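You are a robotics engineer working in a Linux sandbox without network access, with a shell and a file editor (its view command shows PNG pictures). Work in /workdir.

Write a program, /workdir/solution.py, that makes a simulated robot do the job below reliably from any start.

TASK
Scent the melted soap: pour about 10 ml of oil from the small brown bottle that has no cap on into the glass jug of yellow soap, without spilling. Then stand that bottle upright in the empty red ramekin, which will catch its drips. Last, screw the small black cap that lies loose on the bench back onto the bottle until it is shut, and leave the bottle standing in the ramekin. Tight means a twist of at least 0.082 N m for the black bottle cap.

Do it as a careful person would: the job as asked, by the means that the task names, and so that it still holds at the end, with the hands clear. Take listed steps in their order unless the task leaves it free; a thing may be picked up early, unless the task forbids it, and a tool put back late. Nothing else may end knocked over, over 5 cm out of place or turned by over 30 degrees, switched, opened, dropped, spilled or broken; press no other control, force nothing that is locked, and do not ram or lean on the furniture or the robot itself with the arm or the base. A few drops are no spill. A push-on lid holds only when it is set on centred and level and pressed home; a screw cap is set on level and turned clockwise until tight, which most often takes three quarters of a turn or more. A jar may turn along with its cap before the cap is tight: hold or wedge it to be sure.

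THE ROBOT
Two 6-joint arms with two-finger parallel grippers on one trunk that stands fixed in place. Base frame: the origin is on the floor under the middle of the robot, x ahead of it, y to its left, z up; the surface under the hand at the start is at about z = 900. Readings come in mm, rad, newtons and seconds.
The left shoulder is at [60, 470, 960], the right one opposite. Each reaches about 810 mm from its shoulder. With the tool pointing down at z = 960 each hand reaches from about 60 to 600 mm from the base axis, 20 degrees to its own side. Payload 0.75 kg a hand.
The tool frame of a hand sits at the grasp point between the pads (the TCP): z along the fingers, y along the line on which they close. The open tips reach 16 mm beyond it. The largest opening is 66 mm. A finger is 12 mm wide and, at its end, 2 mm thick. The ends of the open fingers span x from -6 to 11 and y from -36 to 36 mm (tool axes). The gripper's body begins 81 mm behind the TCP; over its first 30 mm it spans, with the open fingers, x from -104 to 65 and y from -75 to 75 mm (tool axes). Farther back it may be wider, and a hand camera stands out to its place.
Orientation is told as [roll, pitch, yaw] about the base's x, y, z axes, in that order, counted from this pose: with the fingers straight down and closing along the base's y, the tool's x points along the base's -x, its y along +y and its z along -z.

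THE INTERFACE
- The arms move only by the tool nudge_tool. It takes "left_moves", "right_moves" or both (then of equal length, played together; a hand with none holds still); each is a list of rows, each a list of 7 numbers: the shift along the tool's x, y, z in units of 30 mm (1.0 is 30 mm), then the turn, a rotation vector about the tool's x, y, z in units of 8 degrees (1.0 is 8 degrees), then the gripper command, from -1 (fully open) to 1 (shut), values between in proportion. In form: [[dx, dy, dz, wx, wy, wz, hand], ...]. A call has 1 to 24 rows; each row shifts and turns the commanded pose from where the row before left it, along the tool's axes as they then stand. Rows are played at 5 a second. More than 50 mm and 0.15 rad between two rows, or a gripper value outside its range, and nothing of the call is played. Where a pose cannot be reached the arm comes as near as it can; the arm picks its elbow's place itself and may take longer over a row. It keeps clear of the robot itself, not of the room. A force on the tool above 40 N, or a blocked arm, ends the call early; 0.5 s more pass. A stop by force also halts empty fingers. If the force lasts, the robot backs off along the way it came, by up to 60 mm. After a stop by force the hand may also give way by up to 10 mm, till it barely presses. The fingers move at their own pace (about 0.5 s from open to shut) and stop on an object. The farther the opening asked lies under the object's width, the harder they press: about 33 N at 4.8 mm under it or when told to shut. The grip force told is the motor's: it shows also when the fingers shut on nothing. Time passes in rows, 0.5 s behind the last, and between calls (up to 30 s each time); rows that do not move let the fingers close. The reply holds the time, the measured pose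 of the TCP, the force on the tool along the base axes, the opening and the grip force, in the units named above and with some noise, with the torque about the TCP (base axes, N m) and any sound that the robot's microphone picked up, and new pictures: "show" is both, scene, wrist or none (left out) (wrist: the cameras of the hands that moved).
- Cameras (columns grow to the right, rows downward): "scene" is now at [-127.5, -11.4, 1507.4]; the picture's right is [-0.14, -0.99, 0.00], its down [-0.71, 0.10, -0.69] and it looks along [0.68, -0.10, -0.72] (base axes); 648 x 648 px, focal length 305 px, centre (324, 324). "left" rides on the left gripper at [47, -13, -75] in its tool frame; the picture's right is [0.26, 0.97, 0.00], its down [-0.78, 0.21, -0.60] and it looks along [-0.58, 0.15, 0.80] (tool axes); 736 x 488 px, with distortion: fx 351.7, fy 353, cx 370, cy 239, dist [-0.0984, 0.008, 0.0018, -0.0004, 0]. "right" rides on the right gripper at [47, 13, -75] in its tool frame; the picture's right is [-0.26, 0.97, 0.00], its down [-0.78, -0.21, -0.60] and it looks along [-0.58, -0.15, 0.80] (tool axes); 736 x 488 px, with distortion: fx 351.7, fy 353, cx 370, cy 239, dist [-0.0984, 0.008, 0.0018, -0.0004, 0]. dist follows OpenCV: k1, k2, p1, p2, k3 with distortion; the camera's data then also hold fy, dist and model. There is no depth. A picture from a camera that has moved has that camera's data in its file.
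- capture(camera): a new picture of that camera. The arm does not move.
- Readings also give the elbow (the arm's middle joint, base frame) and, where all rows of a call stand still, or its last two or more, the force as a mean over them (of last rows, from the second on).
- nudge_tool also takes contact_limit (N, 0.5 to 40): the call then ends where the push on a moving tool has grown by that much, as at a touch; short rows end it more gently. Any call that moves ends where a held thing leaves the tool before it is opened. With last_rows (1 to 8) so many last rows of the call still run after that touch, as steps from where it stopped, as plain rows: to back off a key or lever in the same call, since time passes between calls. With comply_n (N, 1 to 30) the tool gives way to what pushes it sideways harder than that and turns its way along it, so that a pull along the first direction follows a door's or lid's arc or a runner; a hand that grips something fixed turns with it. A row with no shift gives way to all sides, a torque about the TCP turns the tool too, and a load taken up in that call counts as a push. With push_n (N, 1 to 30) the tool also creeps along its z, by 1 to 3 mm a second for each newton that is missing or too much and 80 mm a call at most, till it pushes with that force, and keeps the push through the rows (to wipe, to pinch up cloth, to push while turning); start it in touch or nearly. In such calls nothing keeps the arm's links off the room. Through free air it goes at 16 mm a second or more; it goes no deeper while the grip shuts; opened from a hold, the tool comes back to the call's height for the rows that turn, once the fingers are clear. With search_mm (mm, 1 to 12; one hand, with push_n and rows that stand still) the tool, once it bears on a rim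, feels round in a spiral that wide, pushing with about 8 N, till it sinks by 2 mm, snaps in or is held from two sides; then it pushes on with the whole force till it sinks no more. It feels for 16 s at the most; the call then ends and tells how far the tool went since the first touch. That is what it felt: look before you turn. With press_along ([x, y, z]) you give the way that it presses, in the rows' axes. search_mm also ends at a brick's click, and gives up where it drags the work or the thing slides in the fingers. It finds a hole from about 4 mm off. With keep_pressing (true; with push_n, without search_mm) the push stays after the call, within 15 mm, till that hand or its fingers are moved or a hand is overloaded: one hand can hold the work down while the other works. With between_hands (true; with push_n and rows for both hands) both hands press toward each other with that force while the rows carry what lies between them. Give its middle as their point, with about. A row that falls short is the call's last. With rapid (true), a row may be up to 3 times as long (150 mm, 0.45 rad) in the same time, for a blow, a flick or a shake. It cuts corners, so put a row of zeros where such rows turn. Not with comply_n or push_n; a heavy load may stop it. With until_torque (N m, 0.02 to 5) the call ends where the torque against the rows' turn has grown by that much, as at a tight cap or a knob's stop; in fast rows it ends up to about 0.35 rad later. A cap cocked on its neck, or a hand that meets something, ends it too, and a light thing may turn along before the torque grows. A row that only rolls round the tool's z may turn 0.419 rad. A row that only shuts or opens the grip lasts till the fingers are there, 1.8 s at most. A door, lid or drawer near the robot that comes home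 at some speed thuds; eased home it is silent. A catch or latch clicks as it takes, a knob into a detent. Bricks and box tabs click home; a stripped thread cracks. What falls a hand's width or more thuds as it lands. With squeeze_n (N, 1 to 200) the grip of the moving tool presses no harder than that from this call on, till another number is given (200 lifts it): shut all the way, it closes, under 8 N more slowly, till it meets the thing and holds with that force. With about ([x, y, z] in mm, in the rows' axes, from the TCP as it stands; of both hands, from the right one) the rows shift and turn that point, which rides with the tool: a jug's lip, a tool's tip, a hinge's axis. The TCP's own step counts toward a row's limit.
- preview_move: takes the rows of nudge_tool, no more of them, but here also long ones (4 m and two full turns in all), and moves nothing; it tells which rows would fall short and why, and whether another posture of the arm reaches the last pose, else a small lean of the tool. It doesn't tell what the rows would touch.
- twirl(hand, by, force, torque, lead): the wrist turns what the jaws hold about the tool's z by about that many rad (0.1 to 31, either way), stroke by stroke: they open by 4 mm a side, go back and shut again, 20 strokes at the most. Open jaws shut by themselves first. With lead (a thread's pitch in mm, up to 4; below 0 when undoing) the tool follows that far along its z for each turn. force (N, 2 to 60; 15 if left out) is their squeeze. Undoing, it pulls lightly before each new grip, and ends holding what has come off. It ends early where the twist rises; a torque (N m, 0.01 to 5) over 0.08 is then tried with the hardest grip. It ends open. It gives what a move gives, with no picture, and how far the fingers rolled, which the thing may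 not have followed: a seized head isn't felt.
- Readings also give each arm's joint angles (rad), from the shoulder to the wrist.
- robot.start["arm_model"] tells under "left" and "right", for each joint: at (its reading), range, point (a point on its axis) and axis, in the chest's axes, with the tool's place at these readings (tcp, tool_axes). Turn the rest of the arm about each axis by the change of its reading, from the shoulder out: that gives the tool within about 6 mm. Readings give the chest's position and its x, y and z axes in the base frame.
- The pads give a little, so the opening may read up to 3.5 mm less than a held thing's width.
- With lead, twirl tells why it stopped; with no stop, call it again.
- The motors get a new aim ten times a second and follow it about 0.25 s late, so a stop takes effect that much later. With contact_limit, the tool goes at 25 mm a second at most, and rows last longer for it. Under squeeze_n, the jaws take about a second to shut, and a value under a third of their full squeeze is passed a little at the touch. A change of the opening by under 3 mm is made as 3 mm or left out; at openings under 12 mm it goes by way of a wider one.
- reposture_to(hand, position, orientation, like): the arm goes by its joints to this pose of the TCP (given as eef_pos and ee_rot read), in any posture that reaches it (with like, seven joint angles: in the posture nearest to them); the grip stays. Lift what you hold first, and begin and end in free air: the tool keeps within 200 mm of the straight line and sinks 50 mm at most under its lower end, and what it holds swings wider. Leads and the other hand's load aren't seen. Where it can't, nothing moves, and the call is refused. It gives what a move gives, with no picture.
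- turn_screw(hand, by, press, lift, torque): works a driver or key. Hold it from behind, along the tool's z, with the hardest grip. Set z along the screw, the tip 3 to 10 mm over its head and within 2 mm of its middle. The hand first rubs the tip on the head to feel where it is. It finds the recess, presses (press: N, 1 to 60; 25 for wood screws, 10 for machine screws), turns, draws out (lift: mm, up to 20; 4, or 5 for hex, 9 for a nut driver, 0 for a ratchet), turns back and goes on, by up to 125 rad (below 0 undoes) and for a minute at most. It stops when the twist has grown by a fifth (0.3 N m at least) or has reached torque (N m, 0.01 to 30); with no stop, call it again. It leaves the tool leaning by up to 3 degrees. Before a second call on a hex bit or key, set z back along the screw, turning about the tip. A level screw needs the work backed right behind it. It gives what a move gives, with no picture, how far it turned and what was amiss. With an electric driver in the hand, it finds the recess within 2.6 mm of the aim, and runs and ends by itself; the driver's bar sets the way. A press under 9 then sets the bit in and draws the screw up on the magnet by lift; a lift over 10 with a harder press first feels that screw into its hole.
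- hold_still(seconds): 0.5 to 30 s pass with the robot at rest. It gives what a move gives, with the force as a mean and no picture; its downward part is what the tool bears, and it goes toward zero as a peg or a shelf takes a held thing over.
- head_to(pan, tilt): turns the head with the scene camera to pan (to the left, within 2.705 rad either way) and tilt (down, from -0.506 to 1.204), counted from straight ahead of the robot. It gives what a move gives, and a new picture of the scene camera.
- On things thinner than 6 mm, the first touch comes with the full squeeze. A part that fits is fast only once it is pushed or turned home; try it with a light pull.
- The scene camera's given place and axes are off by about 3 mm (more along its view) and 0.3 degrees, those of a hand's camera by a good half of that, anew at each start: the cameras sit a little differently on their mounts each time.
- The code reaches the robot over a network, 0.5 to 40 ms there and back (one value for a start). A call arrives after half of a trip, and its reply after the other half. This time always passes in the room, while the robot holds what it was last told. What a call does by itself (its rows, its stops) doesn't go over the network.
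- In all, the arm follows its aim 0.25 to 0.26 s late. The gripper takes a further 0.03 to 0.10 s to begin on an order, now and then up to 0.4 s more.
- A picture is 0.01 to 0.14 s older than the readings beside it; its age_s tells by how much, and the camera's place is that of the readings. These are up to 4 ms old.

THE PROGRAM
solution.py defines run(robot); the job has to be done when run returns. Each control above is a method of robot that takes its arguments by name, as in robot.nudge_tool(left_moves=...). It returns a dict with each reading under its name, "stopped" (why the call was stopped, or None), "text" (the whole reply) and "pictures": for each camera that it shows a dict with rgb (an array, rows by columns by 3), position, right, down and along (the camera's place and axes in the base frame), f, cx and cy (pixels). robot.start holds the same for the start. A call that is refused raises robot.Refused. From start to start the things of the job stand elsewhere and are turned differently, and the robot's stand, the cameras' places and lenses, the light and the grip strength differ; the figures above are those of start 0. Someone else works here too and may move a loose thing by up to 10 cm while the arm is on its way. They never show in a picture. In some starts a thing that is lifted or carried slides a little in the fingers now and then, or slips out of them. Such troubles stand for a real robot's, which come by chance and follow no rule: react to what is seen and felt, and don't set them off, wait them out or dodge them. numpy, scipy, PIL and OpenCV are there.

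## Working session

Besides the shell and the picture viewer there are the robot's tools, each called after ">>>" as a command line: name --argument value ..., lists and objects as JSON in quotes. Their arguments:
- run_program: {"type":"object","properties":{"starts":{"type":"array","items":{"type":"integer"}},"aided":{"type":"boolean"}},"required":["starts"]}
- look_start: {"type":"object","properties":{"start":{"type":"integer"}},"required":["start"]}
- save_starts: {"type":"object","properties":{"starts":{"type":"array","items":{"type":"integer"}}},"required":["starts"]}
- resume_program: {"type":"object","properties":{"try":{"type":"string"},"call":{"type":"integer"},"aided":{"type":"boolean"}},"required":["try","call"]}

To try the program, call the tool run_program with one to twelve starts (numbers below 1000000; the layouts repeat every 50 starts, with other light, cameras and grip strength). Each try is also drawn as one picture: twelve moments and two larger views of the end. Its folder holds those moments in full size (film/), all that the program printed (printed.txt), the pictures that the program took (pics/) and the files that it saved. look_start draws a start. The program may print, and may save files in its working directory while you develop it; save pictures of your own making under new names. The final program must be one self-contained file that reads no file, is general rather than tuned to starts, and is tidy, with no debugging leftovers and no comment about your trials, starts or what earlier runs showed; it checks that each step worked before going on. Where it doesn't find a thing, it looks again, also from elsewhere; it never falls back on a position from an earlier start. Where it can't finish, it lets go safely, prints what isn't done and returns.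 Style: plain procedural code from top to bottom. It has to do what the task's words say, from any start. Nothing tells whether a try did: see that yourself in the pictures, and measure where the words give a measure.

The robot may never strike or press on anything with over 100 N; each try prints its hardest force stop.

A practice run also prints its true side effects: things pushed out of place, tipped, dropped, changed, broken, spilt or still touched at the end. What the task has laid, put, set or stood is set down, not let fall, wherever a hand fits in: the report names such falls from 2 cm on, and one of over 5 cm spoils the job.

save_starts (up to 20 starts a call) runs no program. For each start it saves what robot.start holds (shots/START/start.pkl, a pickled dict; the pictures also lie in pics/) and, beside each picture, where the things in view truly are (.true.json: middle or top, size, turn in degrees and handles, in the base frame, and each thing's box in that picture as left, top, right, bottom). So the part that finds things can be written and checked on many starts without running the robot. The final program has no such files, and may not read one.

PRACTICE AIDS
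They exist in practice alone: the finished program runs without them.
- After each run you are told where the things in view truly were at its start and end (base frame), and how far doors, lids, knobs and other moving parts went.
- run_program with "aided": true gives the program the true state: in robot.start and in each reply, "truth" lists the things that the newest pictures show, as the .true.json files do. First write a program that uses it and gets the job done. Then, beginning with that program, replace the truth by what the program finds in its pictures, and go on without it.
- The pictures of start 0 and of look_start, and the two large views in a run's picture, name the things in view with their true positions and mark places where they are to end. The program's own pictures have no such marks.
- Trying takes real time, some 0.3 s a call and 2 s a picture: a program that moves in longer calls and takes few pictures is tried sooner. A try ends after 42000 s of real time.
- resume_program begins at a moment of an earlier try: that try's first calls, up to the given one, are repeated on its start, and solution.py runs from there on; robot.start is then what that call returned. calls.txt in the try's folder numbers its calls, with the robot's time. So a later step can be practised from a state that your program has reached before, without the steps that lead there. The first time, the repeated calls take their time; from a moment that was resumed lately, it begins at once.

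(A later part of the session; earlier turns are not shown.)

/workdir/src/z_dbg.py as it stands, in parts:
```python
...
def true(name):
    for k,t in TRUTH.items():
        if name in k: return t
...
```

```bash
cd /workdir && cat src/c_job.py && cat src/z_dbg.py
```

```text
# ---------------------------------------------------------------- the job

RAMEKIN_FLOOR, RAMEKIN_TOP, RAMEKIN_WALL = 8.0, 46.0, 42.0
BOTTLE_HEIGHT, GRIP_HEIGHT, JUG_TOP = 78.6, 44.0, 109.0


def locate(thing, name, least):
    """Where the scene camera sees the thing; it turns the head and parks empty hands to look again."""
    robot = state["robot"]
    pan, tilt = robot.start["head pan, tilt"]
    for attempt, swing in enumerate((0, 0, -0.3, 0.3, 0)):
        if attempt:
            for hand in arms:
                if state.get("carrying") != hand:
                    park(hand)
            camera = take_readings(robot.head_to(pan=pan + swing, tilt=tilt))["pictures"]["scene"]
        else:
            camera = robot.capture(camera="scene")["pictures"]["scene"]
        score, foot = find_on_bench(camera, thing)[0]
        if score > least:
            return foot
    raise GiveUp("the " + name + " is nowhere to be seen")


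def in_tool(hand, seen):
    point, axes = tool_frame(hand)
    return dict(foot=axes.T @ (seen["foot"] - point), axis=axes.T @ seen["axis"])


def in_base(hand, held):
    point, axes = tool_frame(hand)
    return dict(foot=point + axes @ held["foot"], axis=axes @ held["axis"])


def sight_held(hand, thing, held, side=5.0):
    """Where the thing now lies in the fingers; None if it is no longer there."""
    was = in_base(hand, held)
    seen = sight(hand, thing, was["foot"], side, axis=was["axis"], least=0.5)
    return seen and in_tool(hand, seen)


def grasp_bottle(hand, place, tilt):
    """One try at gripping the standing bottle. Gives its pose in the tool, or None."""
    out = outward(hand, place)
    set_gap(hand, WIDEST)
    foot = place + arms[hand]["offset"]
    go(hand, foot - 105 * out + 150 * UP, *level(hand, tilt))
    go(hand, foot - 105 * out + 105 * UP)
    seen = sight(hand, BOTTLE, foot, 44, 32)
    for back, height, side in ((50, 72, 16), (18, 52, 8), (-3, GRIP_HEIGHT, 6)):
        if not seen:
            return None
        note_slant(hand, seen)
        go(hand, seen["foot"] + height * seen["axis"] - (back + 6) * out, *level(hand, tilt), step=16)
        if back < 0:
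            settle(hand, 1.5, 2)
        seen = sight(hand, BOTTLE, seen["foot"], side)
    if not seen:
        return None
    arms[hand]["offset"] = seen["foot"] - place
    held = in_tool(hand, seen)
    if abs(set_gap(hand, 0) - 31) > 3:
        return None
    return sight_held(hand, BOTTLE, held)


def bottle_tilt(hand, held, pose):
    return np.degrees(np.arccos(tool_axes(hand, pose) @ held["axis"] @ plumb(hand, pose)))


def roll_for(hand, held, pose, tilt):
    """The roll that tilts the bottle so far, with the camera coming out on top."""
    rolls = np.arange(20.0, 166.0) * (1 if hand == "right" else -1)
    return np.interp(tilt, [bottle_tilt(hand, held, np.r_[pose[:4], roll, pose[5]]) for roll in rolls], rolls)


def over_jug(hand, held, place):
    """Finds the jug with the hand's camera and brings the bottle's mouth over it, leaning but not yet pouring."""
    out = outward(hand, place)
    foot = place + arms[hand]["offset"]
    go(hand, foot - 170 * out + 185 * UP)
    camera = hand_picture(hand)
    block_round(camera, in_base(hand, held), 17.5, 0, BOTTLE_HEIGHT)
    seen = sight(hand, JUG, foot, 40, 32, camera=camera, least=0.3, free_tilt=1)
    if seen:
        foot = seen["foot"]
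    pose = np.r_[foot + (JUG_TOP + 55) * UP, level(hand, 70)[0], 0, 0]
    pose[4] = roll_for(hand, held, pose, 85)
    pose[:3] -= 22 * out + flat(tool_axes(hand, pose) @ (held["foot"] + BOTTLE_HEIGHT * held["axis"]))
    go(hand, pose[:3] + 30 * UP, pose[3])
    go(hand, pose[:3], roll=roll_for(hand, held, pose, 55))
    return pose


def stand_bottle(hand, held, place):
    """Sets the bottle down in the middle of the ramekin and lets go."""
    tilt = np.degrees(np.arccos(-held["axis"][2]))
    out = outward(hand, place)
    foot = place + arms[hand]["offset"]
    go(hand, foot - 75 * out + 125 * UP, *level(hand, tilt))
    held = sight_held(hand, BOTTLE, held)
    seen = dict(foot=foot)
    for back, height, side in ((30, 62, 40), (0, 22, 10)):
        camera = hand_picture(hand)
        block_round(camera, in_base(hand, held), 17.5, 0, BOTTLE_HEIGHT)
        seen = sight(hand, RAMEKIN, seen["foot"], side, camera=camera, least=0.4, free_tilt=2)
        if not seen:
            return None
        shift(hand, seen["foot"] - back * out + height * UP - in_base(hand, held)["foot"], step=16) if back else None
    shift(hand, seen["foot"] + 58 * UP - in_base(hand, held)["foot"], step=16)
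    shift(hand, seen["foot"] + 20 * UP - in_base(hand, held)["foot"], step=12)
    shift(hand, seen["foot"] + (RAMEKIN_FLOOR - 2) * UP - in_base(hand, held)["foot"], step=4, free=False)
    set_gap(hand, 44)
    shift(hand, 62 * UP, step=14)
    return seen["foot"]


def block_round(camera, thing, radius, low, high):
    """Blocks what a cylinder on the thing's axis covers."""
    across = unit(np.cross(thing["axis"], thing["foot"] - camera["position"]))
    angle = np.linspace(0, 2 * np.pi, 24)[:, None]
    ring = thing["foot"] + radius * (np.cos(angle) * across + np.sin(angle) * np.cross(thing["axis"], across))
    block(camera, np.r_[ring + low * thing["axis"], ring + high * thing["axis"]])


def grasp_ramekin(hand, place, tilt, side):
    """One try at pinching the ramekin's wall, on the left (side 1) or right (-1) of the arm's line.
    Gives the ramekin's middle as this hand reads it, or None."""
    out = outward(hand, place)
    foot = place + arms[hand]["offset"]
    set_gap(hand, 40)
    go(hand, foot - 95 * out + 160 * UP, *level(hand, tilt))
    go(hand, foot - 95 * out + 115 * UP)
    seen = sight(hand, RAMEKIN, foot, 44, 32, least=0.45, free_tilt=2)
    set_gap(hand, 20)
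    for back, height, within in ((40, 85, 14), (8, 62, 8)):
        if not seen:
            return None
        wall = seen["foot"] + side * RAMEKIN_WALL * np.cross(UP, out)
        out = outward(hand, wall)
        go(hand, wall - back * out + height * UP, step=16)
        seen = sight(hand, RAMEKIN, seen["foot"], within, least=0.45, free_tilt=2) or (seen if back < 20 else None)
    wall = seen["foot"] + side * RAMEKIN_WALL * np.cross(UP, out)
    go(hand, wall + (RAMEKIN_TOP - 1) * UP - 4 * out, step=10)
    settle(hand, 1.5, 1)
    arms[hand]["offset"] = seen["foot"] - place
    return seen["foot"] if 1.5 < set_gap(hand, 0) < 11 else None


def slide_ramekin(hand, place, goal):
    """Slides the ramekin over the bench from place to goal."""
    tilt = max(least_tilt(hand, spot + 50 * UP, 35, 60) or 60 for spot in (place, goal))
    side = 1 if hand == "left" else -1
    foot = grasp_ramekin(hand, place, tilt, side)
    if foot is not None:
        pinch = measured(hand)[:3]
        wall = pinch + goal - place
        for _ in range(2):
            turned = Rotation.from_euler("z", bearing(hand, wall) - bearing(hand, pinch), degrees=True)
            wall = foot + goal - place + turned.apply(pinch - foot)
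        go(hand, wall, step=14, free=False)
        shift(hand, -3 * UP, step=3, free=False)
    set_gap(hand, 20)
    shift(hand, 30 * UP, step=10)
    shift(hand, 60 * UP - 60 * outward(hand, measured(hand)))


def grasp_cap(hand, place):
    """One try at gripping the cap from above. Gives its pose in the tool, or None."""
    foot = place + arms[hand]["offset"]
    out = outward(hand, foot)
    set_gap(hand, 46)
    go(hand, foot + 130 * UP - 40 * out, 8, 0, 0)
    go(hand, foot + 75 * UP - 10 * out, *level(hand, 0))
    seen = sight(hand, CAP, foot, 44, 24, least=0.7)
    for height, side in ((46, 12), (32, 6)):
        if not seen:
            return None
        go(hand, seen["foot"] + height * seen["axis"], *level(hand, 0), step=12)
        seen = sight(hand, CAP, seen["foot"], side, least=0.7)
        if seen:
            note_slant(hand, seen)
    if not seen:
        return None
    go(hand, seen["foot"] + 22 * seen["axis"], *level(hand, 0), step=6)
    settle(hand)
    seen = sight(hand, CAP, seen["foot"], 4)
    arms[hand]["offset"] = measured(hand)[:3] - 22 * UP - place
    held = in_tool(hand, seen)
    if abs(set_gap(hand, 0) - 21.3) > 2:
        return None
    shift(hand, 25 * UP, step=12)
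    return sight_held(hand, CAP, held)


def hold_bottle(hand, place):
    """One try at gripping the bottle just over the ramekin's rim, with the hand nearly level.
    Gives its pose in the tool, or None."""
    out = outward(hand, place)
    foot = place + arms[hand]["offset"] + RAMEKIN_FLOOR * UP
    set_gap(hand, 58)
    go(hand, foot - 120 * out + 150 * UP, *level(hand, 55))
    go(hand, foot - 90 * out + 90 * UP)
    seen = sight(hand, BOTTLE_TOP, foot, 36, 24)
    for back, height, tilt, side in ((60, 66, 68, 12), (26, 54, 75, 10), (8, 48, 75, 4)):
        if not seen:
            return None
        note_slant(hand, seen)
        go(hand, seen["foot"] + height * seen["axis"] - back * out, *level(hand, tilt), step=12)
        if back < 10:
            settle(hand, 1.2, 2)
        seen = sight(hand, BOTTLE_TOP, seen["foot"], side, least=0.5)
    if not seen:
        return None
    held = in_tool(hand, seen)
    if abs(set_gap(hand, 0) - 31) > 3:
        return None
    return sight_held(hand, BOTTLE_TOP, held, 4)


def bring_cap(hand, cap, place, roll):
    """Brings the held cap 10 mm over the bottle's mouth by the hand's own camera."""
    foot = place + arms[hand]["offset"] + RAMEKIN_FLOOR * UP
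    tilt, _, lean = level(hand, 0)
    go(hand, foot + 160 * UP, tilt, roll, lean)
    shift(hand, -14 * UP - 12 * tool_frame(hand)[1][:, 0])
    for gap, side in ((26, 36), (10, 8)):
        seen = sight(hand, BOTTLE_FROM_ABOVE, foot, side, 0.7 * side, least=0.5, free_tilt=0.5)
        if not seen:
            return False
        foot = seen["foot"]
        shift(hand, foot + (BOTTLE_HEIGHT + gap) * seen["axis"] - in_base(hand, cap)["foot"], step=10)
    return True


def sight_cap(holder, bottle, offset, side):
    """The cap's opening from the bottle's mouth, as the holding hand sees it, and the line of sight."""
    camera, bottle = hand_picture(holder), in_base(holder, bottle)
    block_round(camera, bottle, 8.3, 60, BOTTLE_HEIGHT)
    mouth = bottle["foot"] + BOTTLE_HEIGHT * bottle["axis"]
    seen = sight(holder, CAP_FROM_BELOW, mouth + offset, side, 8, bottle["axis"], camera, 0.55, 1.5)
    return seen and (seen["foot"] - mouth, unit(seen["foot"] - camera["position"]))


def set_cap_on(hand, holder, bottle):
    """Centres the cap over the neck and lets it sink on. False if it stays on the rim."""
    offset = 10 * UP
    for side in (10, 4, 4):
        seen = sight_cap(holder, bottle, offset, side)
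        if not seen:
            return False
        offset = seen[0]
        print('      hover', offset, tr('oil bottle'), tr('bottle cap'))
        if apart(offset, UP) < 0.7:
            break
        trim(hand, -flat(offset))
        offset = offset[2] * UP
    rim, roll = measured(hand)[2] - offset[2], arms[hand]["sent"][4]
    for attempt in range(10):
        while sink(hand, 6) > 2.5 and measured(hand)[2] > rim - 12:
            pass
        if attempt == 0 and measured(hand)[2] > rim - 4.5:
            rim = measured(hand)[2]
        if attempt and measured(hand)[2] > rim - 4.5:
            roll_to(hand, roll - 30)
            roll_to(hand, roll)
        print('      sunk', measured(hand)[2] - rim); T()
        if measured(hand)[2] < rim - 4.5:
            return True
        seen = sight_cap(holder, bottle, 0 * UP, 6)
        if not seen:
            return False
        offset, line = seen
        print('      rim', offset, offset - line * offset[2] / line[2])
        trim(hand, line * offset[2] / line[2] - offset)
    return False


# ======================= development wrapper (not part of the final program)
import pickle, traceback
np.set_printoptions(suppress=True,linewidth=220,precision=1)
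LOG=[]; TRUTH={}; VERB=1
class Spy:
    def __init__(s,r): s.r=r; s.start=r.start; s.Refused=r.Refused; s.n=0; s.note('start',{},r.start)
    def note(s,name,kw,r):
        for t in r.get('truth',[]):
            if t['name']!='soap mould': TRUTH[t['name']]=dict(t,n=s.n)
        LOG.append(dict(name=name,kw=kw,r={k:v for k,v in r.items() if k!='pictures'},cams={c:{k:v for k,v in p.items() if k!='rgb'} for c,p in r.get('pictures',{}).items()}))
        for c,p in r.get('pictures',{}).items():
            if name!='start': cv2.imwrite(f'L{s.n:03d}_{c}.png',p['rgb'][...,::-1])
        ex=[x for x in r.get('text','').split('\n') if x and not x.startswith(('left_','right_','chest','head','clock','left joints','right joints','stops so'))]
        if ex and name not in('start','capture'): print(f'   !{s.n}',ex)
    def __getattr__(s,name):
        def f(**kw):
            r=getattr(s.r,name)(**kw); s.n+=1; s.note(name,kw,r); return r
        return f
def tr(name):
    for k,t in TRUTH.items():
        if name in k: return f"{name}@{t['n']} {np.array(t['centre'])} y{t['yaw']:.0f} t{t['tilt']} z{t['foot_top_z'][0]:.0f}"
def true(name):
    for k,t in TRUTH.items():
        if name in k: return t
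def rep(h):
    m=measured(h); F=np.array(reading(h,'force'))
    print(f"#{state['robot'].n} t={state['readings']['clock']:.0f} {h[0]} m={m} e={(m-arms[h]['aim'])[:5]} F={F.round()} tw={twist(h):.2f} g={reading(h,'finger_gap')}/{reading(h,'grip_force')}")
_go,_set_gap,_find_near=go,set_gap,find_near
def go(h,*a,**k):
    r=_go(h,*a,**k)
    if VERB: rep(h)
    return r
def set_gap(h,*a,**k):
    r=_set_gap(h,*a,**k)
    if VERB: rep(h)
    return r
def _verbose(name):
    f=globals()[name]
    def g(h,*a,**k):
        r=f(h,*a,**k)
        if VERB: print('  ',name,*[np.round(x,1) for x in a],'->',r and round(r,2),end=' '); rep(h)
        return r
    globals()[name]=g
for _n in ('trim','sink','roll_to','relax'): _verbose(_n)
def T():
    state['robot'].capture(camera='scene'); print('   TRUE',tr('oil bottle'),tr('ramekin'),tr('bottle cap'))
def overlay(camera,thing,foot,axis,img=None):
    if img is None:
        img=(255*(camera['rgb'][...,::-1]/255.)**.7).astype(np.uint8).copy()
        if 'blocked' in camera: img[camera['blocked']>0,0]+=40
    for p in project(camera,outline(camera,thing,foot,axis)[0]): img[int(np.clip(round(p[1]),0,img.shape[0]-1)),int(np.clip(round(p[0]),0,img.shape[1]-1))]=(0,255,0)
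    return img
def find_near(camera,thing,foot,*a,**k):
    f=_find_near(camera,thing,foot,*a,**k); name=[n for n,v in globals().items() if v is thing and n.isupper()][0]; n=state['robot'].n
    print(f"   fit#{n} {name} sc={f['score']:.2f} sh={f['share']:.2f} foot={f['foot']} d={f['foot']-foot} ax={np.degrees(f['axis'][:2])}")
    LOG[-1].setdefault('fits',[]).append((name,foot,a,k,f))
    cv2.imwrite(f'F{n:03d}_{name}.jpg',overlay(camera,thing,f['foot'],f['axis']))
    return f
def keep(tag=None):
    LOG[-1]['state']=pickle.dumps((arms,{k:v for k,v in state.items() if k not in('robot','readings')},tag)); print('KEPT at',state['robot'].n)
def restore(robot):
    begin(robot); a,s,tag=pickle.loads(SAVED); arms.update(a); state.update(s); return tag
_main=globals().get('probe') or run
def run(robot):
    spy=Spy(robot)
    try: _main(spy)
    finally: pickle.dump(LOG,open('log.pkl','wb'))
```

```bash
cd /workdir && for f in p3 p4 p5 p6; do echo "--- $f"; cat src/$f.py; done; echo; cat t2.py; cat off.py; ls runs
```

```text
--- p3
def probe(robot):
    global VERB; VERB=0
    begin(robot); park('left'); park('right')
    held=None
    while not held: held=grasp_bottle('right',locate(BOTTLE,'bottle',.8),47)
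    state['carrying']='right'
    shift('right',130*UP-80*outward('right',measured('right'))); go('right',[330,-330,1080])
    home=locate(RAMEKIN,'ramekin',.6); W=np.array([375,-82,900.])
    slide_ramekin('left',home,W); park('left')
    W=locate(RAMEKIN,'ramekin',.6)
    print(stand_bottle('right',held,W)); state['carrying']=None; park('right'); T()
    cap=grasp_cap('right',locate(CAP,'cap',.85)); print(cap,arms['right']['slant'],tr('bottle cap')); park('right'); VERB=1
    bottle=hold_bottle('left',W); print(bottle); T()
    print(bring_cap('right',cap,W,bearing('right',W)-bearing('left',W))); T(); keep((W,cap,bottle))
    print(set_cap_on('right','left',bottle)); keep((W,cap,bottle))
    for stroke in range(5):
        r=measured('right')[4]
        while r<150:
            r=min(r+25,160); lag=roll_to('right',r)
            if lag>2.6: break
        T(); hand_picture('left')
        if lag>2.6: break
        sink('right',0); set_gap('right',31); roll_to('right',-15); set_gap('right',0); sink('right',3)
    keep((W,cap,bottle))
--- p4
def probe(robot):
    global VERB
    W,cap,bottle=restore(robot); r0=arms['right']['sent'][4]
    print(set_cap_on('right','left',bottle)); keep((W,cap,bottle))
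    r=r0; total=0; VERB=0
    for stroke in range(9):
        while r<r0+44:
            r+=15; total+=15; roll_to('right',r); ts=[twist('right')]
            for k in range(2): take_readings(robot.hold_still(seconds=.5)); ts.append(twist('right'))
            print(total,f"lag7={r-np.degrees(reading('right','joint angles')[6]):.2f} lag={r-measured('right')[4]:.2f} z={measured('right')[2]:.1f}",np.round(ts,2).tolist())
            if np.mean(ts)>.7: return
        T(); rep('right')
        relax('right'); set_gap('right',31); r=r0-45; roll_to('right',r); set_gap('right',0); sink('right',4)
--- p5
import time
def probe(robot):
    global VERB; VERB=0
    begin(robot); park('left'); park('right'); h='right'
    held=None
    while not held: held=grasp_bottle(h,locate(BOTTLE,'bottle',.8),47)
    state['carrying']=h
    shift(h,130*UP-80*outward(h,measured(h))); held=sight_held(h,BOTTLE,held); jug=locate(JUG,'jug',.65); print(jug); keep((held,jug))
    pose=over_jug(h,held,jug); rep(h); T(); keep((held,jug,pose))
    for tilt in list(range(72,88,2))+[92]:
        roll_to(h,roll_for(h,held,pose,tilt)); n=robot.n
        for dt in (0,.15,.15,.3,.6,1.2): time.sleep(dt); robot.capture(camera=h)
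        print(tilt,n,state['readings']['clock'],round(bottle_tilt(h,held,measured(h)),1),tr('oil bottle'))
    roll_to(h,roll_for(h,held,pose,50)); T()
--- p6
def probe(robot):
    global VERB; VERB=0
    held,jug,pose=restore(robot); h='right'
    go(h,[480,-120,1056]); go(h,[480,-120,1000]); pose=measured(h)
    roll_to(h,roll_for(h,held,pose,76)); roll_to(h,roll_for(h,held,pose,105)); robot.hold_still(seconds=12); T(); print(bottle_tilt(h,held,measured(h)))
    roll_to(h,roll_for(h,held,pose,50))

from off import *
def drop_zone(camera,bottle,down):
    mouth=bottle['foot']+BOTTLE_HEIGHT*bottle['axis']
    for (r,lo,hi) in ((17.2,0,53),(9.2,50,78.3)): block_round(camera,bottle,r,lo,hi)
    zone=dict(camera,blocked=np.zeros_like(camera['blocked']))
    block_round(zone,dict(foot=mouth-3*bottle['axis'],axis=down),15,0,60)
    return (zone['blocked']>0)&(camera['blocked']==0)
def stir(cams,zone):
    logs=[np.log(cv2.GaussianBlur(c['rgb'].astype(np.float32),(0,0),1.2)+40) for c in cams]
    logs=np.array([l-np.median(l[zone],0) for l in logs])
    k=np.ones((3,3),np.uint8)
    low=np.max([cv2.erode(l,k) for l in logs],0); high=np.min([cv2.dilate(l,k) for l in logs],0)
    d=(low-high).max(-1)
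    return d
if __name__=='__main__':
  d,L=log('021'); held,jug,pose=pickle.loads(L[21]['state'])[2]; ims=[]
  for n0,t in zip((22,29,36,43,50,57,64,71,78),(72,74,76,78,80,82,84,86,92)):
    cams=[at('021',n0+k) for k in range(1,7)]; zone=drop_zone(cams[-1],in_base('right',held),-UP); out=[]
    for ks in ((0,1,2),(1,2,3),(2,3,4),(3,4,5),(1,3,4)):
        dd=stir([cams[k] for k in ks],zone); out.append(round(float(dd[zone].max()),3))
    print(t,out)
    a=cams[1]['rgb'][...,::-1].copy(); a[~zone]//=2; ims.append(cv2.resize(np.hstack([a[260:440,280:420],cv2.cvtColor(np.clip(dd*zone*3000,0,255).astype(np.uint8),cv2.COLOR_GRAY2BGR)[260:440,280:420]]),None,fx=1.5,fy=1.5))
  sheet(ims,3)
# offline helpers: load the code base and replay pictures of a run
import pickle,sys
src=''.join(open(f'/workdir/src/{n}.py').read() for n in ('a_see','b_move','c_job'))
exec(src)
np.set_printoptions(suppress=True,linewidth=220,precision=1)
_L={}
def log(run):
    if run not in _L:
        import glob; d=glob.glob(f'/workdir/runs/{run}*')[0]; _L[run]=(d,pickle.load(open(d+'/log.pkl','rb')))
    return _L[run]
class Fake:
    def __init__(s,run,n): s.run,s.n=run,n
    def capture(s,camera):
        d,L=log(s.run); c=dict(L[s.n]['cams'][camera]); c['rgb']=cv2.imread(f'{d}/L{s.n:03d}_{camera}.png')[...,::-1].copy()
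        return dict(L[s.n]['r'],pictures={camera:c})
def at(run,n,hand=None):
    d,L=log(run); state['robot']=Fake(run,n)
    k=n
    while 'left_eef_pos' not in L[k]['r']: k-=1
    state['readings']=L[k]['r']
    hand=hand or list(L[n]['cams'])[0]
    return hand_picture(hand) if hand!='scene' else state['robot'].capture('scene')['pictures']['scene']
def truth(run,n,name):
    d,L=log(run)
    for k in range(n,-1,-1):
        for t in L[k]['r'].get('truth',[]):
            if name in t['name']: return t
def draw(cam,fits,box=None,scale=3,gamma=.6,text=''):
    img=(255*(cam['rgb'][...,::-1]/255.)**gamma).astype(np.uint8).copy()
    if 'blocked' in cam: img[cam['blocked']>0,0]=np.minimum(img[cam['blocked']>0,0],200)+40
    if box is None or len(box)==2:
        t,f=fits[0]; c=project(cam,f['foot']+f['axis']*t['middle']).astype(int); w,h=box or (110,110)
        c=np.clip(c,(w,h),(img.shape[1]-w,img.shape[0]-h)); box=(c[0]-w,c[1]-h,c[0]+w,c[1]+h)
    img=cv2.resize(img[box[1]:box[3],box[0]:box[2]],None,fx=scale,fy=scale,interpolation=cv2.INTER_CUBIC)
    for (t,f),col in zip(fits,[(0,255,0),(0,255,255),(255,0,255)]):
        for p in (project(cam,outline(cam,t,f['foot'],f['axis'])[0])+.5-box[:2])*scale: cv2.circle(img,(int(p[0]),int(p[1])),1,col,-1)
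    cv2.putText(img,text,(3,14),0,.5,(0,255,0),1)
    return img
def sheet(ims,cols):
    h=max(i.shape[0] for i in ims); w=max(i.shape[1] for i in ims); W=np.zeros((h*((len(ims)+cols-1)//cols),w*cols,3),np.uint8)
    for k,i in enumerate(ims): W[h*(k//cols):h*(k//cols)+i.shape[0],w*(k%cols):w*(k%cols)+i.shape[1]]=i
    cv2.imwrite('/workdir/m.png',W)
def say(f): return f"sc={f['score']:.2f} sh={f['share']:.2f} foot={f['foot']} ax={np.degrees(f['axis'][:2])}"
004_start0
005_start0
006_start0
007_start11
008_start11
009_start11
010_start11
011_start11
012_start11
013_start8
014_start8
015_start8
016_start0
016_start11
016_start20
016_start8
017_start0
018_start0
019_start0
020_start0
021_start0
022_start0
023_start0
024_start0
025_start0
026_start0
```

View /workdir/start0/pics/000_scene.png

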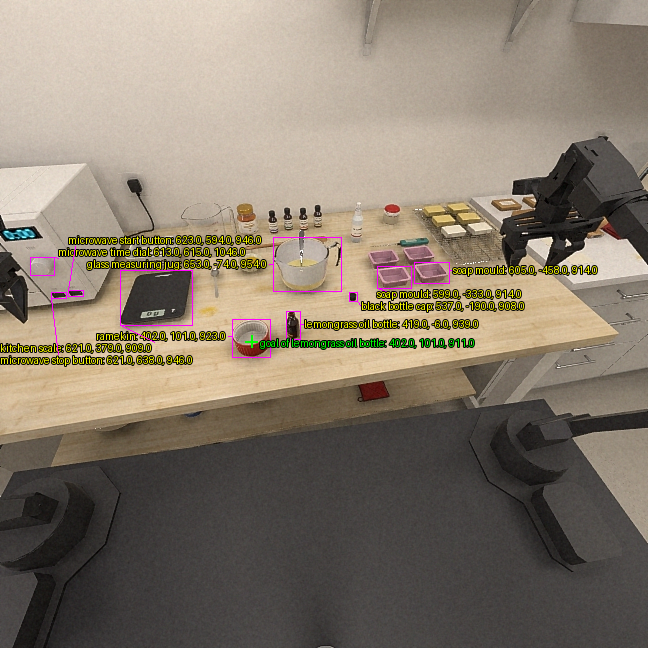

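```bash
cd /workdir && cat > lay.py <<'E'
import json,numpy as np
R=np.array([60,-470]);L=np.array([60,470])
def load(s):
    T={}
    for c in('scene','left','right'):
        try:
            j=json.load(open(f'shots/{s}/pics/000_{c}.true.json'))
        except Exception as e:
            import glob
            j=json.load(open(glob.glob(f'shots/{s}/**/*{c}*.true.json',recursive=True)[0]))
        for t in (j if isinstance(j,list) else j.get('things',j)):
            T.setdefault(t['name'],[]).append(t)
    return T
if __name__=='__main__':
  for s in range(50):
    T=load(s); o=f'{s:2d} '
    for key in('oil bottle','ramekin','bottle cap','jug'):
        k=[n for n in T if key in n]
        if not k: o+=' '*30; continue
        p=np.array(T[k[0]][0]['centre'][:2]); o+=f'{key[-6:-3] if key!="jug" else "jug"} {p[0]:4.0f},{p[1]:5.0f} R{np.linalg.norm(p-R):4.0f} L{np.linalg.norm(p-L):4.0f} | '
    print(o)
E
python lay.py; cat runs/026_start0/printed.txt | tail -5; ls runs/026_start0
```

```text
 0 bot  419,   -6 R 587 L 596 | ame  402,  101 R 666 L 503 | le   537, -190 R 553 L 814 | jug  653,  -74 R 713 L 805 | 
 1 bot  334, -136 R 432 L 665 | ame  455,   80 R 677 L 555 | le   533, -251 R 521 L 862 | jug  648, -134 R 677 L 843 | 
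 2 bot  445, -107 R 529 L 694 | ame  477,   85 R 694 L 568 | le   573, -279 R 547 L 908 | jug  686, -160 R 699 L 888 | 
 3 bot  471, -137 R 529 L 733 | ame  417,  107 R 679 L 509 | le   544, -256 R 529 L 873 | jug  673, -155 R 689 L 875 | 
 4 bot  373, -169 R 434 L 712 | ame  486,  -70 R 584 L 688 | le   518, -250 R 508 L 853 | jug  649, -151 R 670 L 856 | 
 5 bot  440, -123 R 515 L 704 | ame  389,  161 R 712 L 451 | le   499, -206 R 512 L 806 | jug  623,  -98 R 675 L 800 | 
 6 bot  517, -108 R 583 L 737 | ame  545,  104 R 751 L 608 | le   575, -262 R 555 L 895 | jug  686, -141 R 707 L 875 | 
 7 bot  492, -139 R 544 L 747 | ame  396,  133 R 690 L 476 | le   527, -271 R 508 L 876 | jug  651, -163 R 666 L 866 | 
 8 bot  419, -154 R 478 L 720 | ame  525,  222 R 834 L 527 | le   525, -184 R 546 L 802 | jug  645,  -72 R 708 L 797 | 
 9 bot  497, -138 R 549 L 749 | ame  559,   20 R 699 L 672 | le   595, -295 R 563 L 934 | jug  704, -173 R 709 L 910 | 
10 bot  405,  -33 R 557 L 610 | ame  357,   90 R 634 L 482 | le   520, -165 R 552 L 784 | jug  635,  -48 R 713 L 774 | 
11 bot  477, -271 R 462 L 850 | ame  431, -142 R 495 L 716 |                               jug  730, -302 R 691 L1022 | 
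12 bot  438,  142 R 719 L 500 | ame  440,  289 R 849 L 421 |                               jug  682,  109 R 850 L 719 | 
13 bot  423, -116 R 507 L 689 | ame  418,   82 R 658 L 528 | le   601, -272 R 576 L 918 | jug  711, -150 R 725 L 899 | 
14 bot  464,  -57 R 578 L 664 | ame  379,  101 R 654 L 488 |                               jug  627,  -37 R 713 L 761 | 
15 bot  408, -118 R 495 L 683 | ame  479,  137 R 738 L 535 | le   544, -268 R 524 L 883 | jug  675, -169 R 685 L 887 | 
16 bot  363,  -44 R 523 L 597 | ame  362,  115 R 658 L 466 | le   526, -242 R 519 L 851 | jug  649, -133 R 679 L 843 | 
17 bot  494, -130 R 551 L 741 | ame  463,  198 R 780 L 486 | le   540, -201 R 550 L 825 | jug  672, -104 R 713 L 839 | 
18 bot  534,  -79 R 614 L 725 | ame  439,  -32 R 579 L 629 | le   530, -317 R 494 L 917 | jug  662, -220 R 652 L 916 | 
19 bot  439,   11 R 612 L 595 | ame  472,  171 R 762 L 509 | le   516, -222 R 519 L 829 | jug  645, -120 R 682 L 831 | 
20 bot  344,  -92 R 473 L 630 | ame  392,  130 R 686 L 475 | le   519, -180 R 543 L 796 | jug  642,  -72 R 705 L 795 | 
21 bot  419, -185 R 458 L 747 | ame  433,  114 R 693 L 516 | le   561, -252 R 546 L 879 | jug  691, -152 R 707 L 886 | 
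22 bot  484,  -61 R 589 L 680 | ame  538,  135 R 771 L 584 | le   535, -197 R 548 L 819 | jug  663,  -94 R 711 L 826 | 
23 bot  377,   21 R 584 L 550 | ame  565,  135 R 788 L 606 | le   534, -199 R 546 L 820 | jug  664,  -99 R 709 L 830 | 
24 bot  402, -120 R 489 L 682 | ame  462,  -24 R 600 L 637 | le   548, -290 R 520 L 903 | jug  677, -189 R 678 L 903 | 
25 bot  457, -192 R 485 L 772 | ame  463,  121 R 715 L 533 | le   554, -242 R 544 L 867 | jug  677, -133 R 703 L 863 | 
26 bot  341, -118 R 450 L 652 | ame  452,  118 R 707 L 527 | le   529, -278 R 507 L 883 | jug  645, -163 R 661 L 862 | 
27 bot  491, -246 R 486 L 836 | ame  482,   25 R 650 L 613 |                               jug  706, -152 R 720 L 897 | 
28 bot  421, -152 R 481 L 719 | ame  457,   35 R 642 L 589 | le   561, -230 R 556 L 861 | jug  694, -134 R 718 L 876 | 
29 bot  508,  -73 R 599 L 704 | ame  451,  142 R 726 L 510 | le   576, -277 R 551 L 908 | jug  687, -156 R 701 L 886 | 
30 bot  345, -140 R 436 L 673 | ame  378,  173 R 717 L 435 | le   535, -208 R 542 L 828 | jug  655,  -96 R 703 L 821 | 
31 bot  510, -237 R 507 L 838 | ame  491,   34 R 663 L 613 | le   557, -334 R 515 L 945 | jug  685, -232 R 669 L 940 | 
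32 bot  464,   37 R 648 L 592 | ame  530,  271 R 877 L 510 |                               jug  664,   61 R 804 L 729 | 
33 bot  566, -132 R 609 L 786 | ame  487,    7 R 640 L 630 |                               jug  720, -180 R 721 L 926 | 
34 bot  364,    2 R 561 L 558 | ame  413,  271 R 821 L 405 |                               jug  636,  -48 R 714 L 775 | 
35 bot  429,    4 R 601 L 594 | ame  515,  180 R 793 L 540 | le   525, -179 R 549 L 798 | jug  644,  -66 R 710 L 793 | 
36 bot  479,   29 R 652 L 608 | ame  355,  134 R 672 L 447 | le   506, -205 R 519 L 809 | jug  629,  -98 R 680 L 804 | 
37 bot  372,  -44 R 528 L 601 | ame  435,   74 R 661 L 545 | le   545, -218 R 547 L 842 | jug  662, -104 R 705 L 832 | 
38 bot  508,  106 R 730 L 577 | ame  447,  300 R 862 L 423 |                               jug  711,  125 R 882 L 737 | 
39 bot  548, -255 R 533 L 874 | ame  455,   92 R 687 L 547 |                               jug  704, -139 R 724 L 886 | 
40 bot  373,   53 R 610 L 521 | ame  433,  168 R 739 L 480 | le   527, -175 R 552 L 796 | jug  644,  -60 R 714 L 789 | 
41 bot  351,   37 R 585 L 522 | ame  396,  231 R 777 L 412 | le   523, -177 R 548 L 796 | jug  638,  -61 R 708 L 785 | 
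42 bot  434,   81 R 666 L 540 | ame  549,  144 R 785 L 588 | le   502, -160 R 540 L 770 | jug  624,  -50 R 703 L 767 | 
43 bot  365, -149 R 443 L 690 | ame  606,  -67 R 679 L 766 | le   537, -373 R 487 L 969 | jug  667, -273 R 638 L 959 | 
44 bot  412, -149 R 476 L 712 | ame  556,   74 R 736 L 635 | le   580, -300 R 547 L 929 | jug  691, -179 R 695 L 905 | 
45 bot  383,  -14 R 559 L 582 | ame  423,  244 R 801 L 428 | le   506, -166 R 540 L 777 | jug  625,  -53 R 702 L 770 | 
46 bot  456,  -67 R 565 L 667 | ame  412,   55 R 632 L 544 | le   522, -170 R 551 L 789 | jug  652,  -69 R 715 L 801 | 
47 bot  463,  123 R 717 L 532 | ame  407,  286 R 832 L 393 | le   531,   38 R 693 L 639 | jug  658,  142 R 856 L 682 | 
48 bot  385, -207 R 418 L 751 | ame  456,   99 R 693 L 543 | le   545, -237 R 538 L 857 | jug  663, -123 R 696 L 846 | 
49 bot  464, -233 R 468 L 811 | ame  472,  -99 R 554 L 702 | le   610, -336 R 566 L 976 | jug  720, -214 R 708 L 951 | 
   TRUE oil bottle@6 [ 463.  -89. 1003.] y-19 t104 z972 ramekin@6 [402. 101. 923.] y-22 t0 z900 bottle cap@5 [ 537. -190.  908.] y-87 t0 z900
104.29803236718553
L006_scene.png
calls.txt
film
film.png
log.pkl
pics
printed.txt
solution.py
```

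```bash
cd /workdir && cat runs/020_start0/printed.txt | cut -c1-220; python - <<'E'
import pickle
s=pickle.load(open('shots/0/start.pkl','rb'))
for j in s['arm_model']['right']['joints'] if isinstance(s['arm_model']['right'],dict) and 'joints' in s['arm_model']['right'] else [s['arm_model']['right']]: print(j)
E
```

```text
   fit#1 CAP_FROM_BELOW sc=0.72 sh=0.74 foot=[349.  -66.4 994.6] d=[ 0.5 -1.1 -1.8] ax=[-1.5  1.7]
      hover [ 0.5 -1.1  8.2] oil bottle@1 [358. -69. 948.] y118 t1 z908 bottle cap@1 [ 355.  -68. 1002.] y-178 t2 z993
   trim [-0.5  1.1 -0. ] -> None #5 t=124 r m=[ 349.5  -72.9 1020.    -1.7  112.2    6.5] e=[ 0.   0.   0.   0.  -0.1] F=[-2. -1. -6.] tw=-0.00 g=21.1/33.0
   fit#6 CAP_FROM_BELOW sc=0.76 sh=0.71 foot=[348.  -65.3 994.6] d=[-0.5  0.   0. ] ax=[-1.6  1.7]
      hover [-0.5  0.   8.2] oil bottle@6 [358. -69. 948.] y118 t1 z908 bottle cap@6 [ 354.  -67. 1002.] y-177 t2 z993
   sink 6 -> 7.0 #7 t=125 r m=[ 350.9  -72.  1013.    -2.3  112.2    6.3] e=[ 0.   0.   0.   0.  -0.1] F=[-12. -14.  -4.] tw=0.02 g=21.1/32.4
   sink 6 -> 0.2 #8 t=126 r m=[ 351.3  -71.5 1012.8   -2.4  112.1    6.2] e=[ 0.   0.   0.   0.  -0.2] F=[-12. -15.  -0.] tw=-0.01 g=21.1/33.2
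      sunk 0.0
   TRUE oil bottle@9 [358. -69. 948.] y118 t1 z908 ramekin@9 [368. -70. 923.] y-54 t0 z900 bottle cap@9 [355. -66. 995.] y-177 t2 z986
   fit#10 CAP_FROM_BELOW sc=0.94 sh=0.97 foot=[349.7 -64.6 987.6] d=[1.1 0.5 1.2] ax=[-1.5  1.8]
      rim [1.1 0.5 1.2] [-0.1  2.   0. ]
   trim [ 0.1 -2.   0. ] -> None #14 t=130 r m=[ 351.3  -73.4 1013.    -2.8  112.3    6.2] e=[ 0.   0.   0.   0.  -0.1] F=[0. 3. 8.] tw=0.07 g=21.1/32.9
   sink 6 -> 0.0 #15 t=131 r m=[ 351.4  -73.5 1013.    -2.8  112.2    6.2] e=[ 0.   0.   0.   0.  -0.1] F=[ 3.  7. 10.] tw=-0.01 g=21.1/32.5
   roll_to 82.3 -> -0.32 #16 t=132 r m=[ 351.5  -76.1 1004.9   -4.6   82.6    6.3] e=[ 0.1 -2.6 -8.1 -1.8  0.3] F=[-12. -14.  -8.] tw=-0.06 g=21.4/32.8
   roll_to 112.3 -> 0.12 #17 t=134 r m=[ 352.2  -75.2 1004.6   -4.4  112.2    6.3] e=[ 0.8 -1.7 -8.4 -1.6 -0.1] F=[1. 0. 2.] tw=0.09 g=21.3/32.6
      sunk -8.199999999999932
   TRUE oil bottle@18 [357. -70. 948.] y118 t1 z908 ramekin@18 [368. -69. 923.] y-54 t0 z900 bottle cap@18 [356. -70. 986.] y-179 t1 z978
True
KEPT at 18
15 lag7=2.13 lag=0.45 z=1004.5 [0.08, 0.07, 0.07]
30 lag7=2.23 lag=0.57 z=1004.6 [0.08, 0.08, 0.12]
45 lag7=2.33 lag=0.64 z=1004.5 [0.12, 0.15, 0.07]
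   TRUE oil bottle@28 [356. -71. 948.] y118 t2 z908 ramekin@28 [368. -70. 923.] y-54 t1 z900 bottle cap@28 [355. -71. 986.] y136 t2 z978
#28 t=144 r m=[ 353.3  -75.1 1004.5   -4.2  156.7    6.3] e=[ 1.9 -1.6 -8.5 -1.4 -0.6] F=[2. 3. 4.] tw=0.07 g=21.3/33.1
60 lag7=2.05 lag=0.39 z=1005.9 [0.04, 0.06, 0.08]
75 lag7=1.92 lag=0.38 z=1005.8 [0.09, 0.07, 0.08]
90 lag7=1.91 lag=0.28 z=1005.6 [0.07, 0.06, 0.08]
105 lag7=1.90 lag=0.40 z=1005.4 [0.1, 0.08, 0.09]
120 lag7=2.23 lag=0.72 z=1005.2 [0.02, 0.02, 0.05]
135 lag7=2.04 lag=0.36 z=1005.1 [0.08, 0.08, 0.04]
   TRUE oil bottle@52 [358. -69. 948.] y118 t2 z908 ramekin@52 [369. -69. 923.] y-54 t0 z900 bottle cap@52 [357. -68. 985.] y47 t3 z976
#52 t=170 r m=[ 354.8  -75.  1005.1   -4.2  157.     6.1] e=[ 1.5  0.7 -1.   0.1 -0.4] F=[ 3.  2. 10.] tw=0.04 g=21.1/33.2
150 lag7=1.82 lag=0.23 z=1005.8 [0.05, 0.02, 0.03]
165 lag7=1.80 lag=0.27 z=1005.6 [0.05, 0.04, 0.03]
180 lag7=2.14 lag=0.51 z=1005.5 [0.07, 0.05, 0.05]
195 lag7=2.01 lag=0.49 z=1005.4 [0.04, 0.04, 0.07]
210 lag7=1.94 lag=0.37 z=1005.3 [0.08, 0.04, 0.03]
225 lag7=1.93 lag=0.39 z=1005.1 [0.01, 0.03, 0.03]
   TRUE oil bottle@76 [359. -69. 948.] y119 t2 z908 ramekin@76 [369. -69. 923.] y-54 t0 z900 bottle cap@76 [358. -68. 984.] y-43 t3 z976
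#76 t=197 r m=[ 355.8  -75.  1005.1   -4.3  156.9    6.1] e=[ 1.   0.3 -0.8 -0.1 -0.4] F=[-5. -8.  1.] tw=0.03 g=21.4/32.8
240 lag7=1.93 lag=0.35 z=1006.3 [0.08, 0.08, 0.06]
255 lag7=1.92 lag=0.39 z=1006.2 [0.06, 0.04, 0.02]
270 lag7=2.02 lag=0.45 z=1006.1 [0.07, 0.05, 0.06]
285 lag7=2.01 lag=0.47 z=1006.0 [0.08, 0.03, 0.04]
300 lag7=1.94 lag=0.35 z=1005.9 [0.09, 0.08, 0.08]
315 lag7=1.70 lag=0.20 z=1005.7 [0.09, 0.08, 0.07]
   TRUE oil bottle@100 [360. -68. 948.] y119 t3 z908 ramekin@100 [369. -69. 923.] y-54 t0 z900 bottle cap@100 [359. -67. 984.] y-133 t3 z975
#100 t=224 r m=[ 356.8  -74.2 1005.7   -4.3  157.1    6.1] e=[ 1.2  0.6 -0.7 -0.1 -0.2] F=[-10. -14.  -1.] tw=0.07 g=21.1/32.4
330 lag7=1.82 lag=0.35 z=1007.1 [0.07, 0.08, 0.06]
345 lag7=1.69 lag=0.22 z=1007.0 [0.07, 0.09, 0.1]
360 lag7=2.02 lag=0.54 z=1006.8 [0.08, 0.08, 0.06]
375 lag7=1.72 lag=0.21 z=1006.6 [0.04, 0.06, 0.06]
390 lag7=1.71 lag=0.23 z=1006.4 [-0.0, 0.03, 0.03]
405 lag7=1.93 lag=0.50 z=1006.4 [0.13, 0.13, 0.13]
   TRUE oil bottle@124 [360. -68. 948.] y119 t3 z908 ramekin@124 [369. -69. 923.] y-54 t0 z900 bottle cap@124 [359. -67. 983.] y137 t3 z974
#124 t=250 r m=[ 357.5  -73.5 1006.4   -4.4  156.8    6. ] e=[ 1.2  0.8 -0.8 -0.2 -0.5] F=[6. 4. 9.] tw=0.13 g=21.3/32.9
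420 lag7=2.33 lag=0.97 z=1007.2 [0.24, 0.2, 0.18]
435 lag7=2.72 lag=1.40 z=1007.1 [0.44, 0.41, 0.41]
450 lag7=3.23 lag=1.75 z=1006.9 [0.41, 0.39, 0.37]
465 lag7=2.53 lag=1.05 z=1006.6 [0.36, 0.35, 0.3]
480 lag7=2.23 lag=0.61 z=1006.8 [0.24, 0.22, 0.2]
   !145 ['stopped in row 3 (right hand): the held thing left the tool; the commanded pose is now the measured one']
495 lag7=1.70 lag=0.11 z=1007.2 [-0.02, 0.0, -0.03]
   TRUE oil bottle@148 [355. -71. 949.] y118 t4 z908 ramekin@148 [365. -69. 923.] y-51 t0 z900 bottle cap@148 [355. -74. 984.] y121 t4 z975
#148 t=277 r m=[ 355.8  -67.9 1007.2   -3.6  157.2    6.6] e=[-1.5  5.9 -0.2  0.8 -0.1] F=[ -9. -12.  -6.] tw=-0.03 g=0.0/23.8
510 lag7=2.10 lag=0.51 z=1009.9 [0.03, -0.01, 0.04]
525 lag7=1.92 lag=0.39 z=1011.3 [0.05, 0.02, 0.06]
540 lag7=1.79 lag=0.27 z=1011.3 [0.05, 0.09, 0.04]
555 lag7=2.13 lag=0.57 z=1011.2 [-0.0, 0.04, 0.03]
570 lag7=1.83 lag=0.22 z=1011.2 [0.03, 0.04, 0.04]
585 lag7=2.10 lag=0.50 z=1011.5 [-0.01, 0.03, 0.04]
   TRUE oil bottle@172 [357. -70. 950.] y118 t4 z909 ramekin@172 [365. -69. 923.] y-51 t0 z900 bottle cap@172 [357. -72. 984.] y122 t4 z975
#172 t=304 r m=[ 354.6  -65.2 1011.5   -3.2  156.8    6.5] e=[ 0.2  0.2  1.7  0.  -0.5] F=[4. 5. 6.] tw=0.04 g=0.0/26.1
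600 lag7=1.93 lag=0.33 z=1015.8 [0.0, 0.01, 0.02]
615 lag7=1.80 lag=0.45 z=1016.8 [0.06, 0.03, 0.04]
630 lag7=2.02 lag=0.59 z=1016.1 [0.08, 0.06, 0.08]
645 lag7=1.84 lag=0.24 z=1013.7 [0.05, 0.07, 0.04]
660 lag7=1.71 lag=0.16 z=1013.3 [0.03, 0.05, 0.05]
675 lag7=1.70 lag=0.15 z=1013.4 [0.02, 0.01, 0.01]
   TRUE oil bottle@196 [357. -70. 950.] y118 t4 z909 ramekin@196 [365. -69. 923.] y-51 t0 z900 bottle cap@196 [357. -72. 984.] y122 t4 z975
#196 t=330 r m=[ 353.7  -63.7 1013.4   -2.8  157.2    6.6] e=[ 0.5  0.1 -2.4 -0.1 -0.2] F=[-2. -3.  1.] tw=0.01 g=0.0/25.9
690 lag7=1.93 lag=0.37 z=1015.8 [0.02, 0.1, 0.04]
705 lag7=1.92 lag=0.41 z=1015.8 [0.05, 0.02, 0.06]
720 lag7=1.79 lag=0.27 z=1015.5 [0.03, 0.04, 0.05]
735 lag7=1.72 lag=0.22 z=1016.5 [0.03, 0.07, 0.03]
750 lag7=1.94 lag=0.39 z=1016.4 [0.03, 0.05, 0.07]
765 lag7=1.70 lag=0.25 z=1016.6 [0.06, 0.03, 0.04]
   TRUE oil bottle@220 [357. -70. 950.] y118 t4 z909 ramekin@220 [365. -69. 923.] y-51 t0 z900 bottle cap@220 [357. -72. 984.] y122 t4 z975
#220 t=357 r m=[ 353.2  -61.6 1016.6   -2.5  157.1    6.5] e=[ 0.2  1.1  0.8  0.2 -0.2] F=[-11. -13.  -6.] tw=0.04 g=0.0/26.5
{'at': [-0.00297, -0.33632, 0.0, 1.58616, 0.00244, 1.90066, -0.00506], 'range': [[-3.05433, 3.05433], [-1.81514, 1.22173], [0.0, 0.0], [0.03491, 3.10669], [-3.05433, 3.05433], [-1.8326, 2.19911], [-3.05433, 3.05433]], 'point': [[60.0, -470.0, -48.0], [60.0, -470.0, 0.0], [60.0, -470.0, 0.0], [17.2, -469.9, 302.8], [207.0, -470.4, 365.9], [301.9, -470.7, 397.5], [300.9, -470.5, 292.8]], 'axis': [[0.0, 0.0, 1.0], [0.0029, 1.0, 0.0], [0.0, 0.0, 0.0], [0.0029, 1.0, 0.0], [0.9489, -0.0028, 0.3155], [0.0022, 1.0, 0.0022], [-0.0089, 0.0023, -1.0]], 'slides': [False, False, False, False, False, False, False], 'tcp': [300.2, -470.3, 197.8], 'tool_axes': [[-1.0, -0.0021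, 0.0081], [-0.002, 1.0, 0.0023], [-0.0081, 0.0023, -1.0]]}
```

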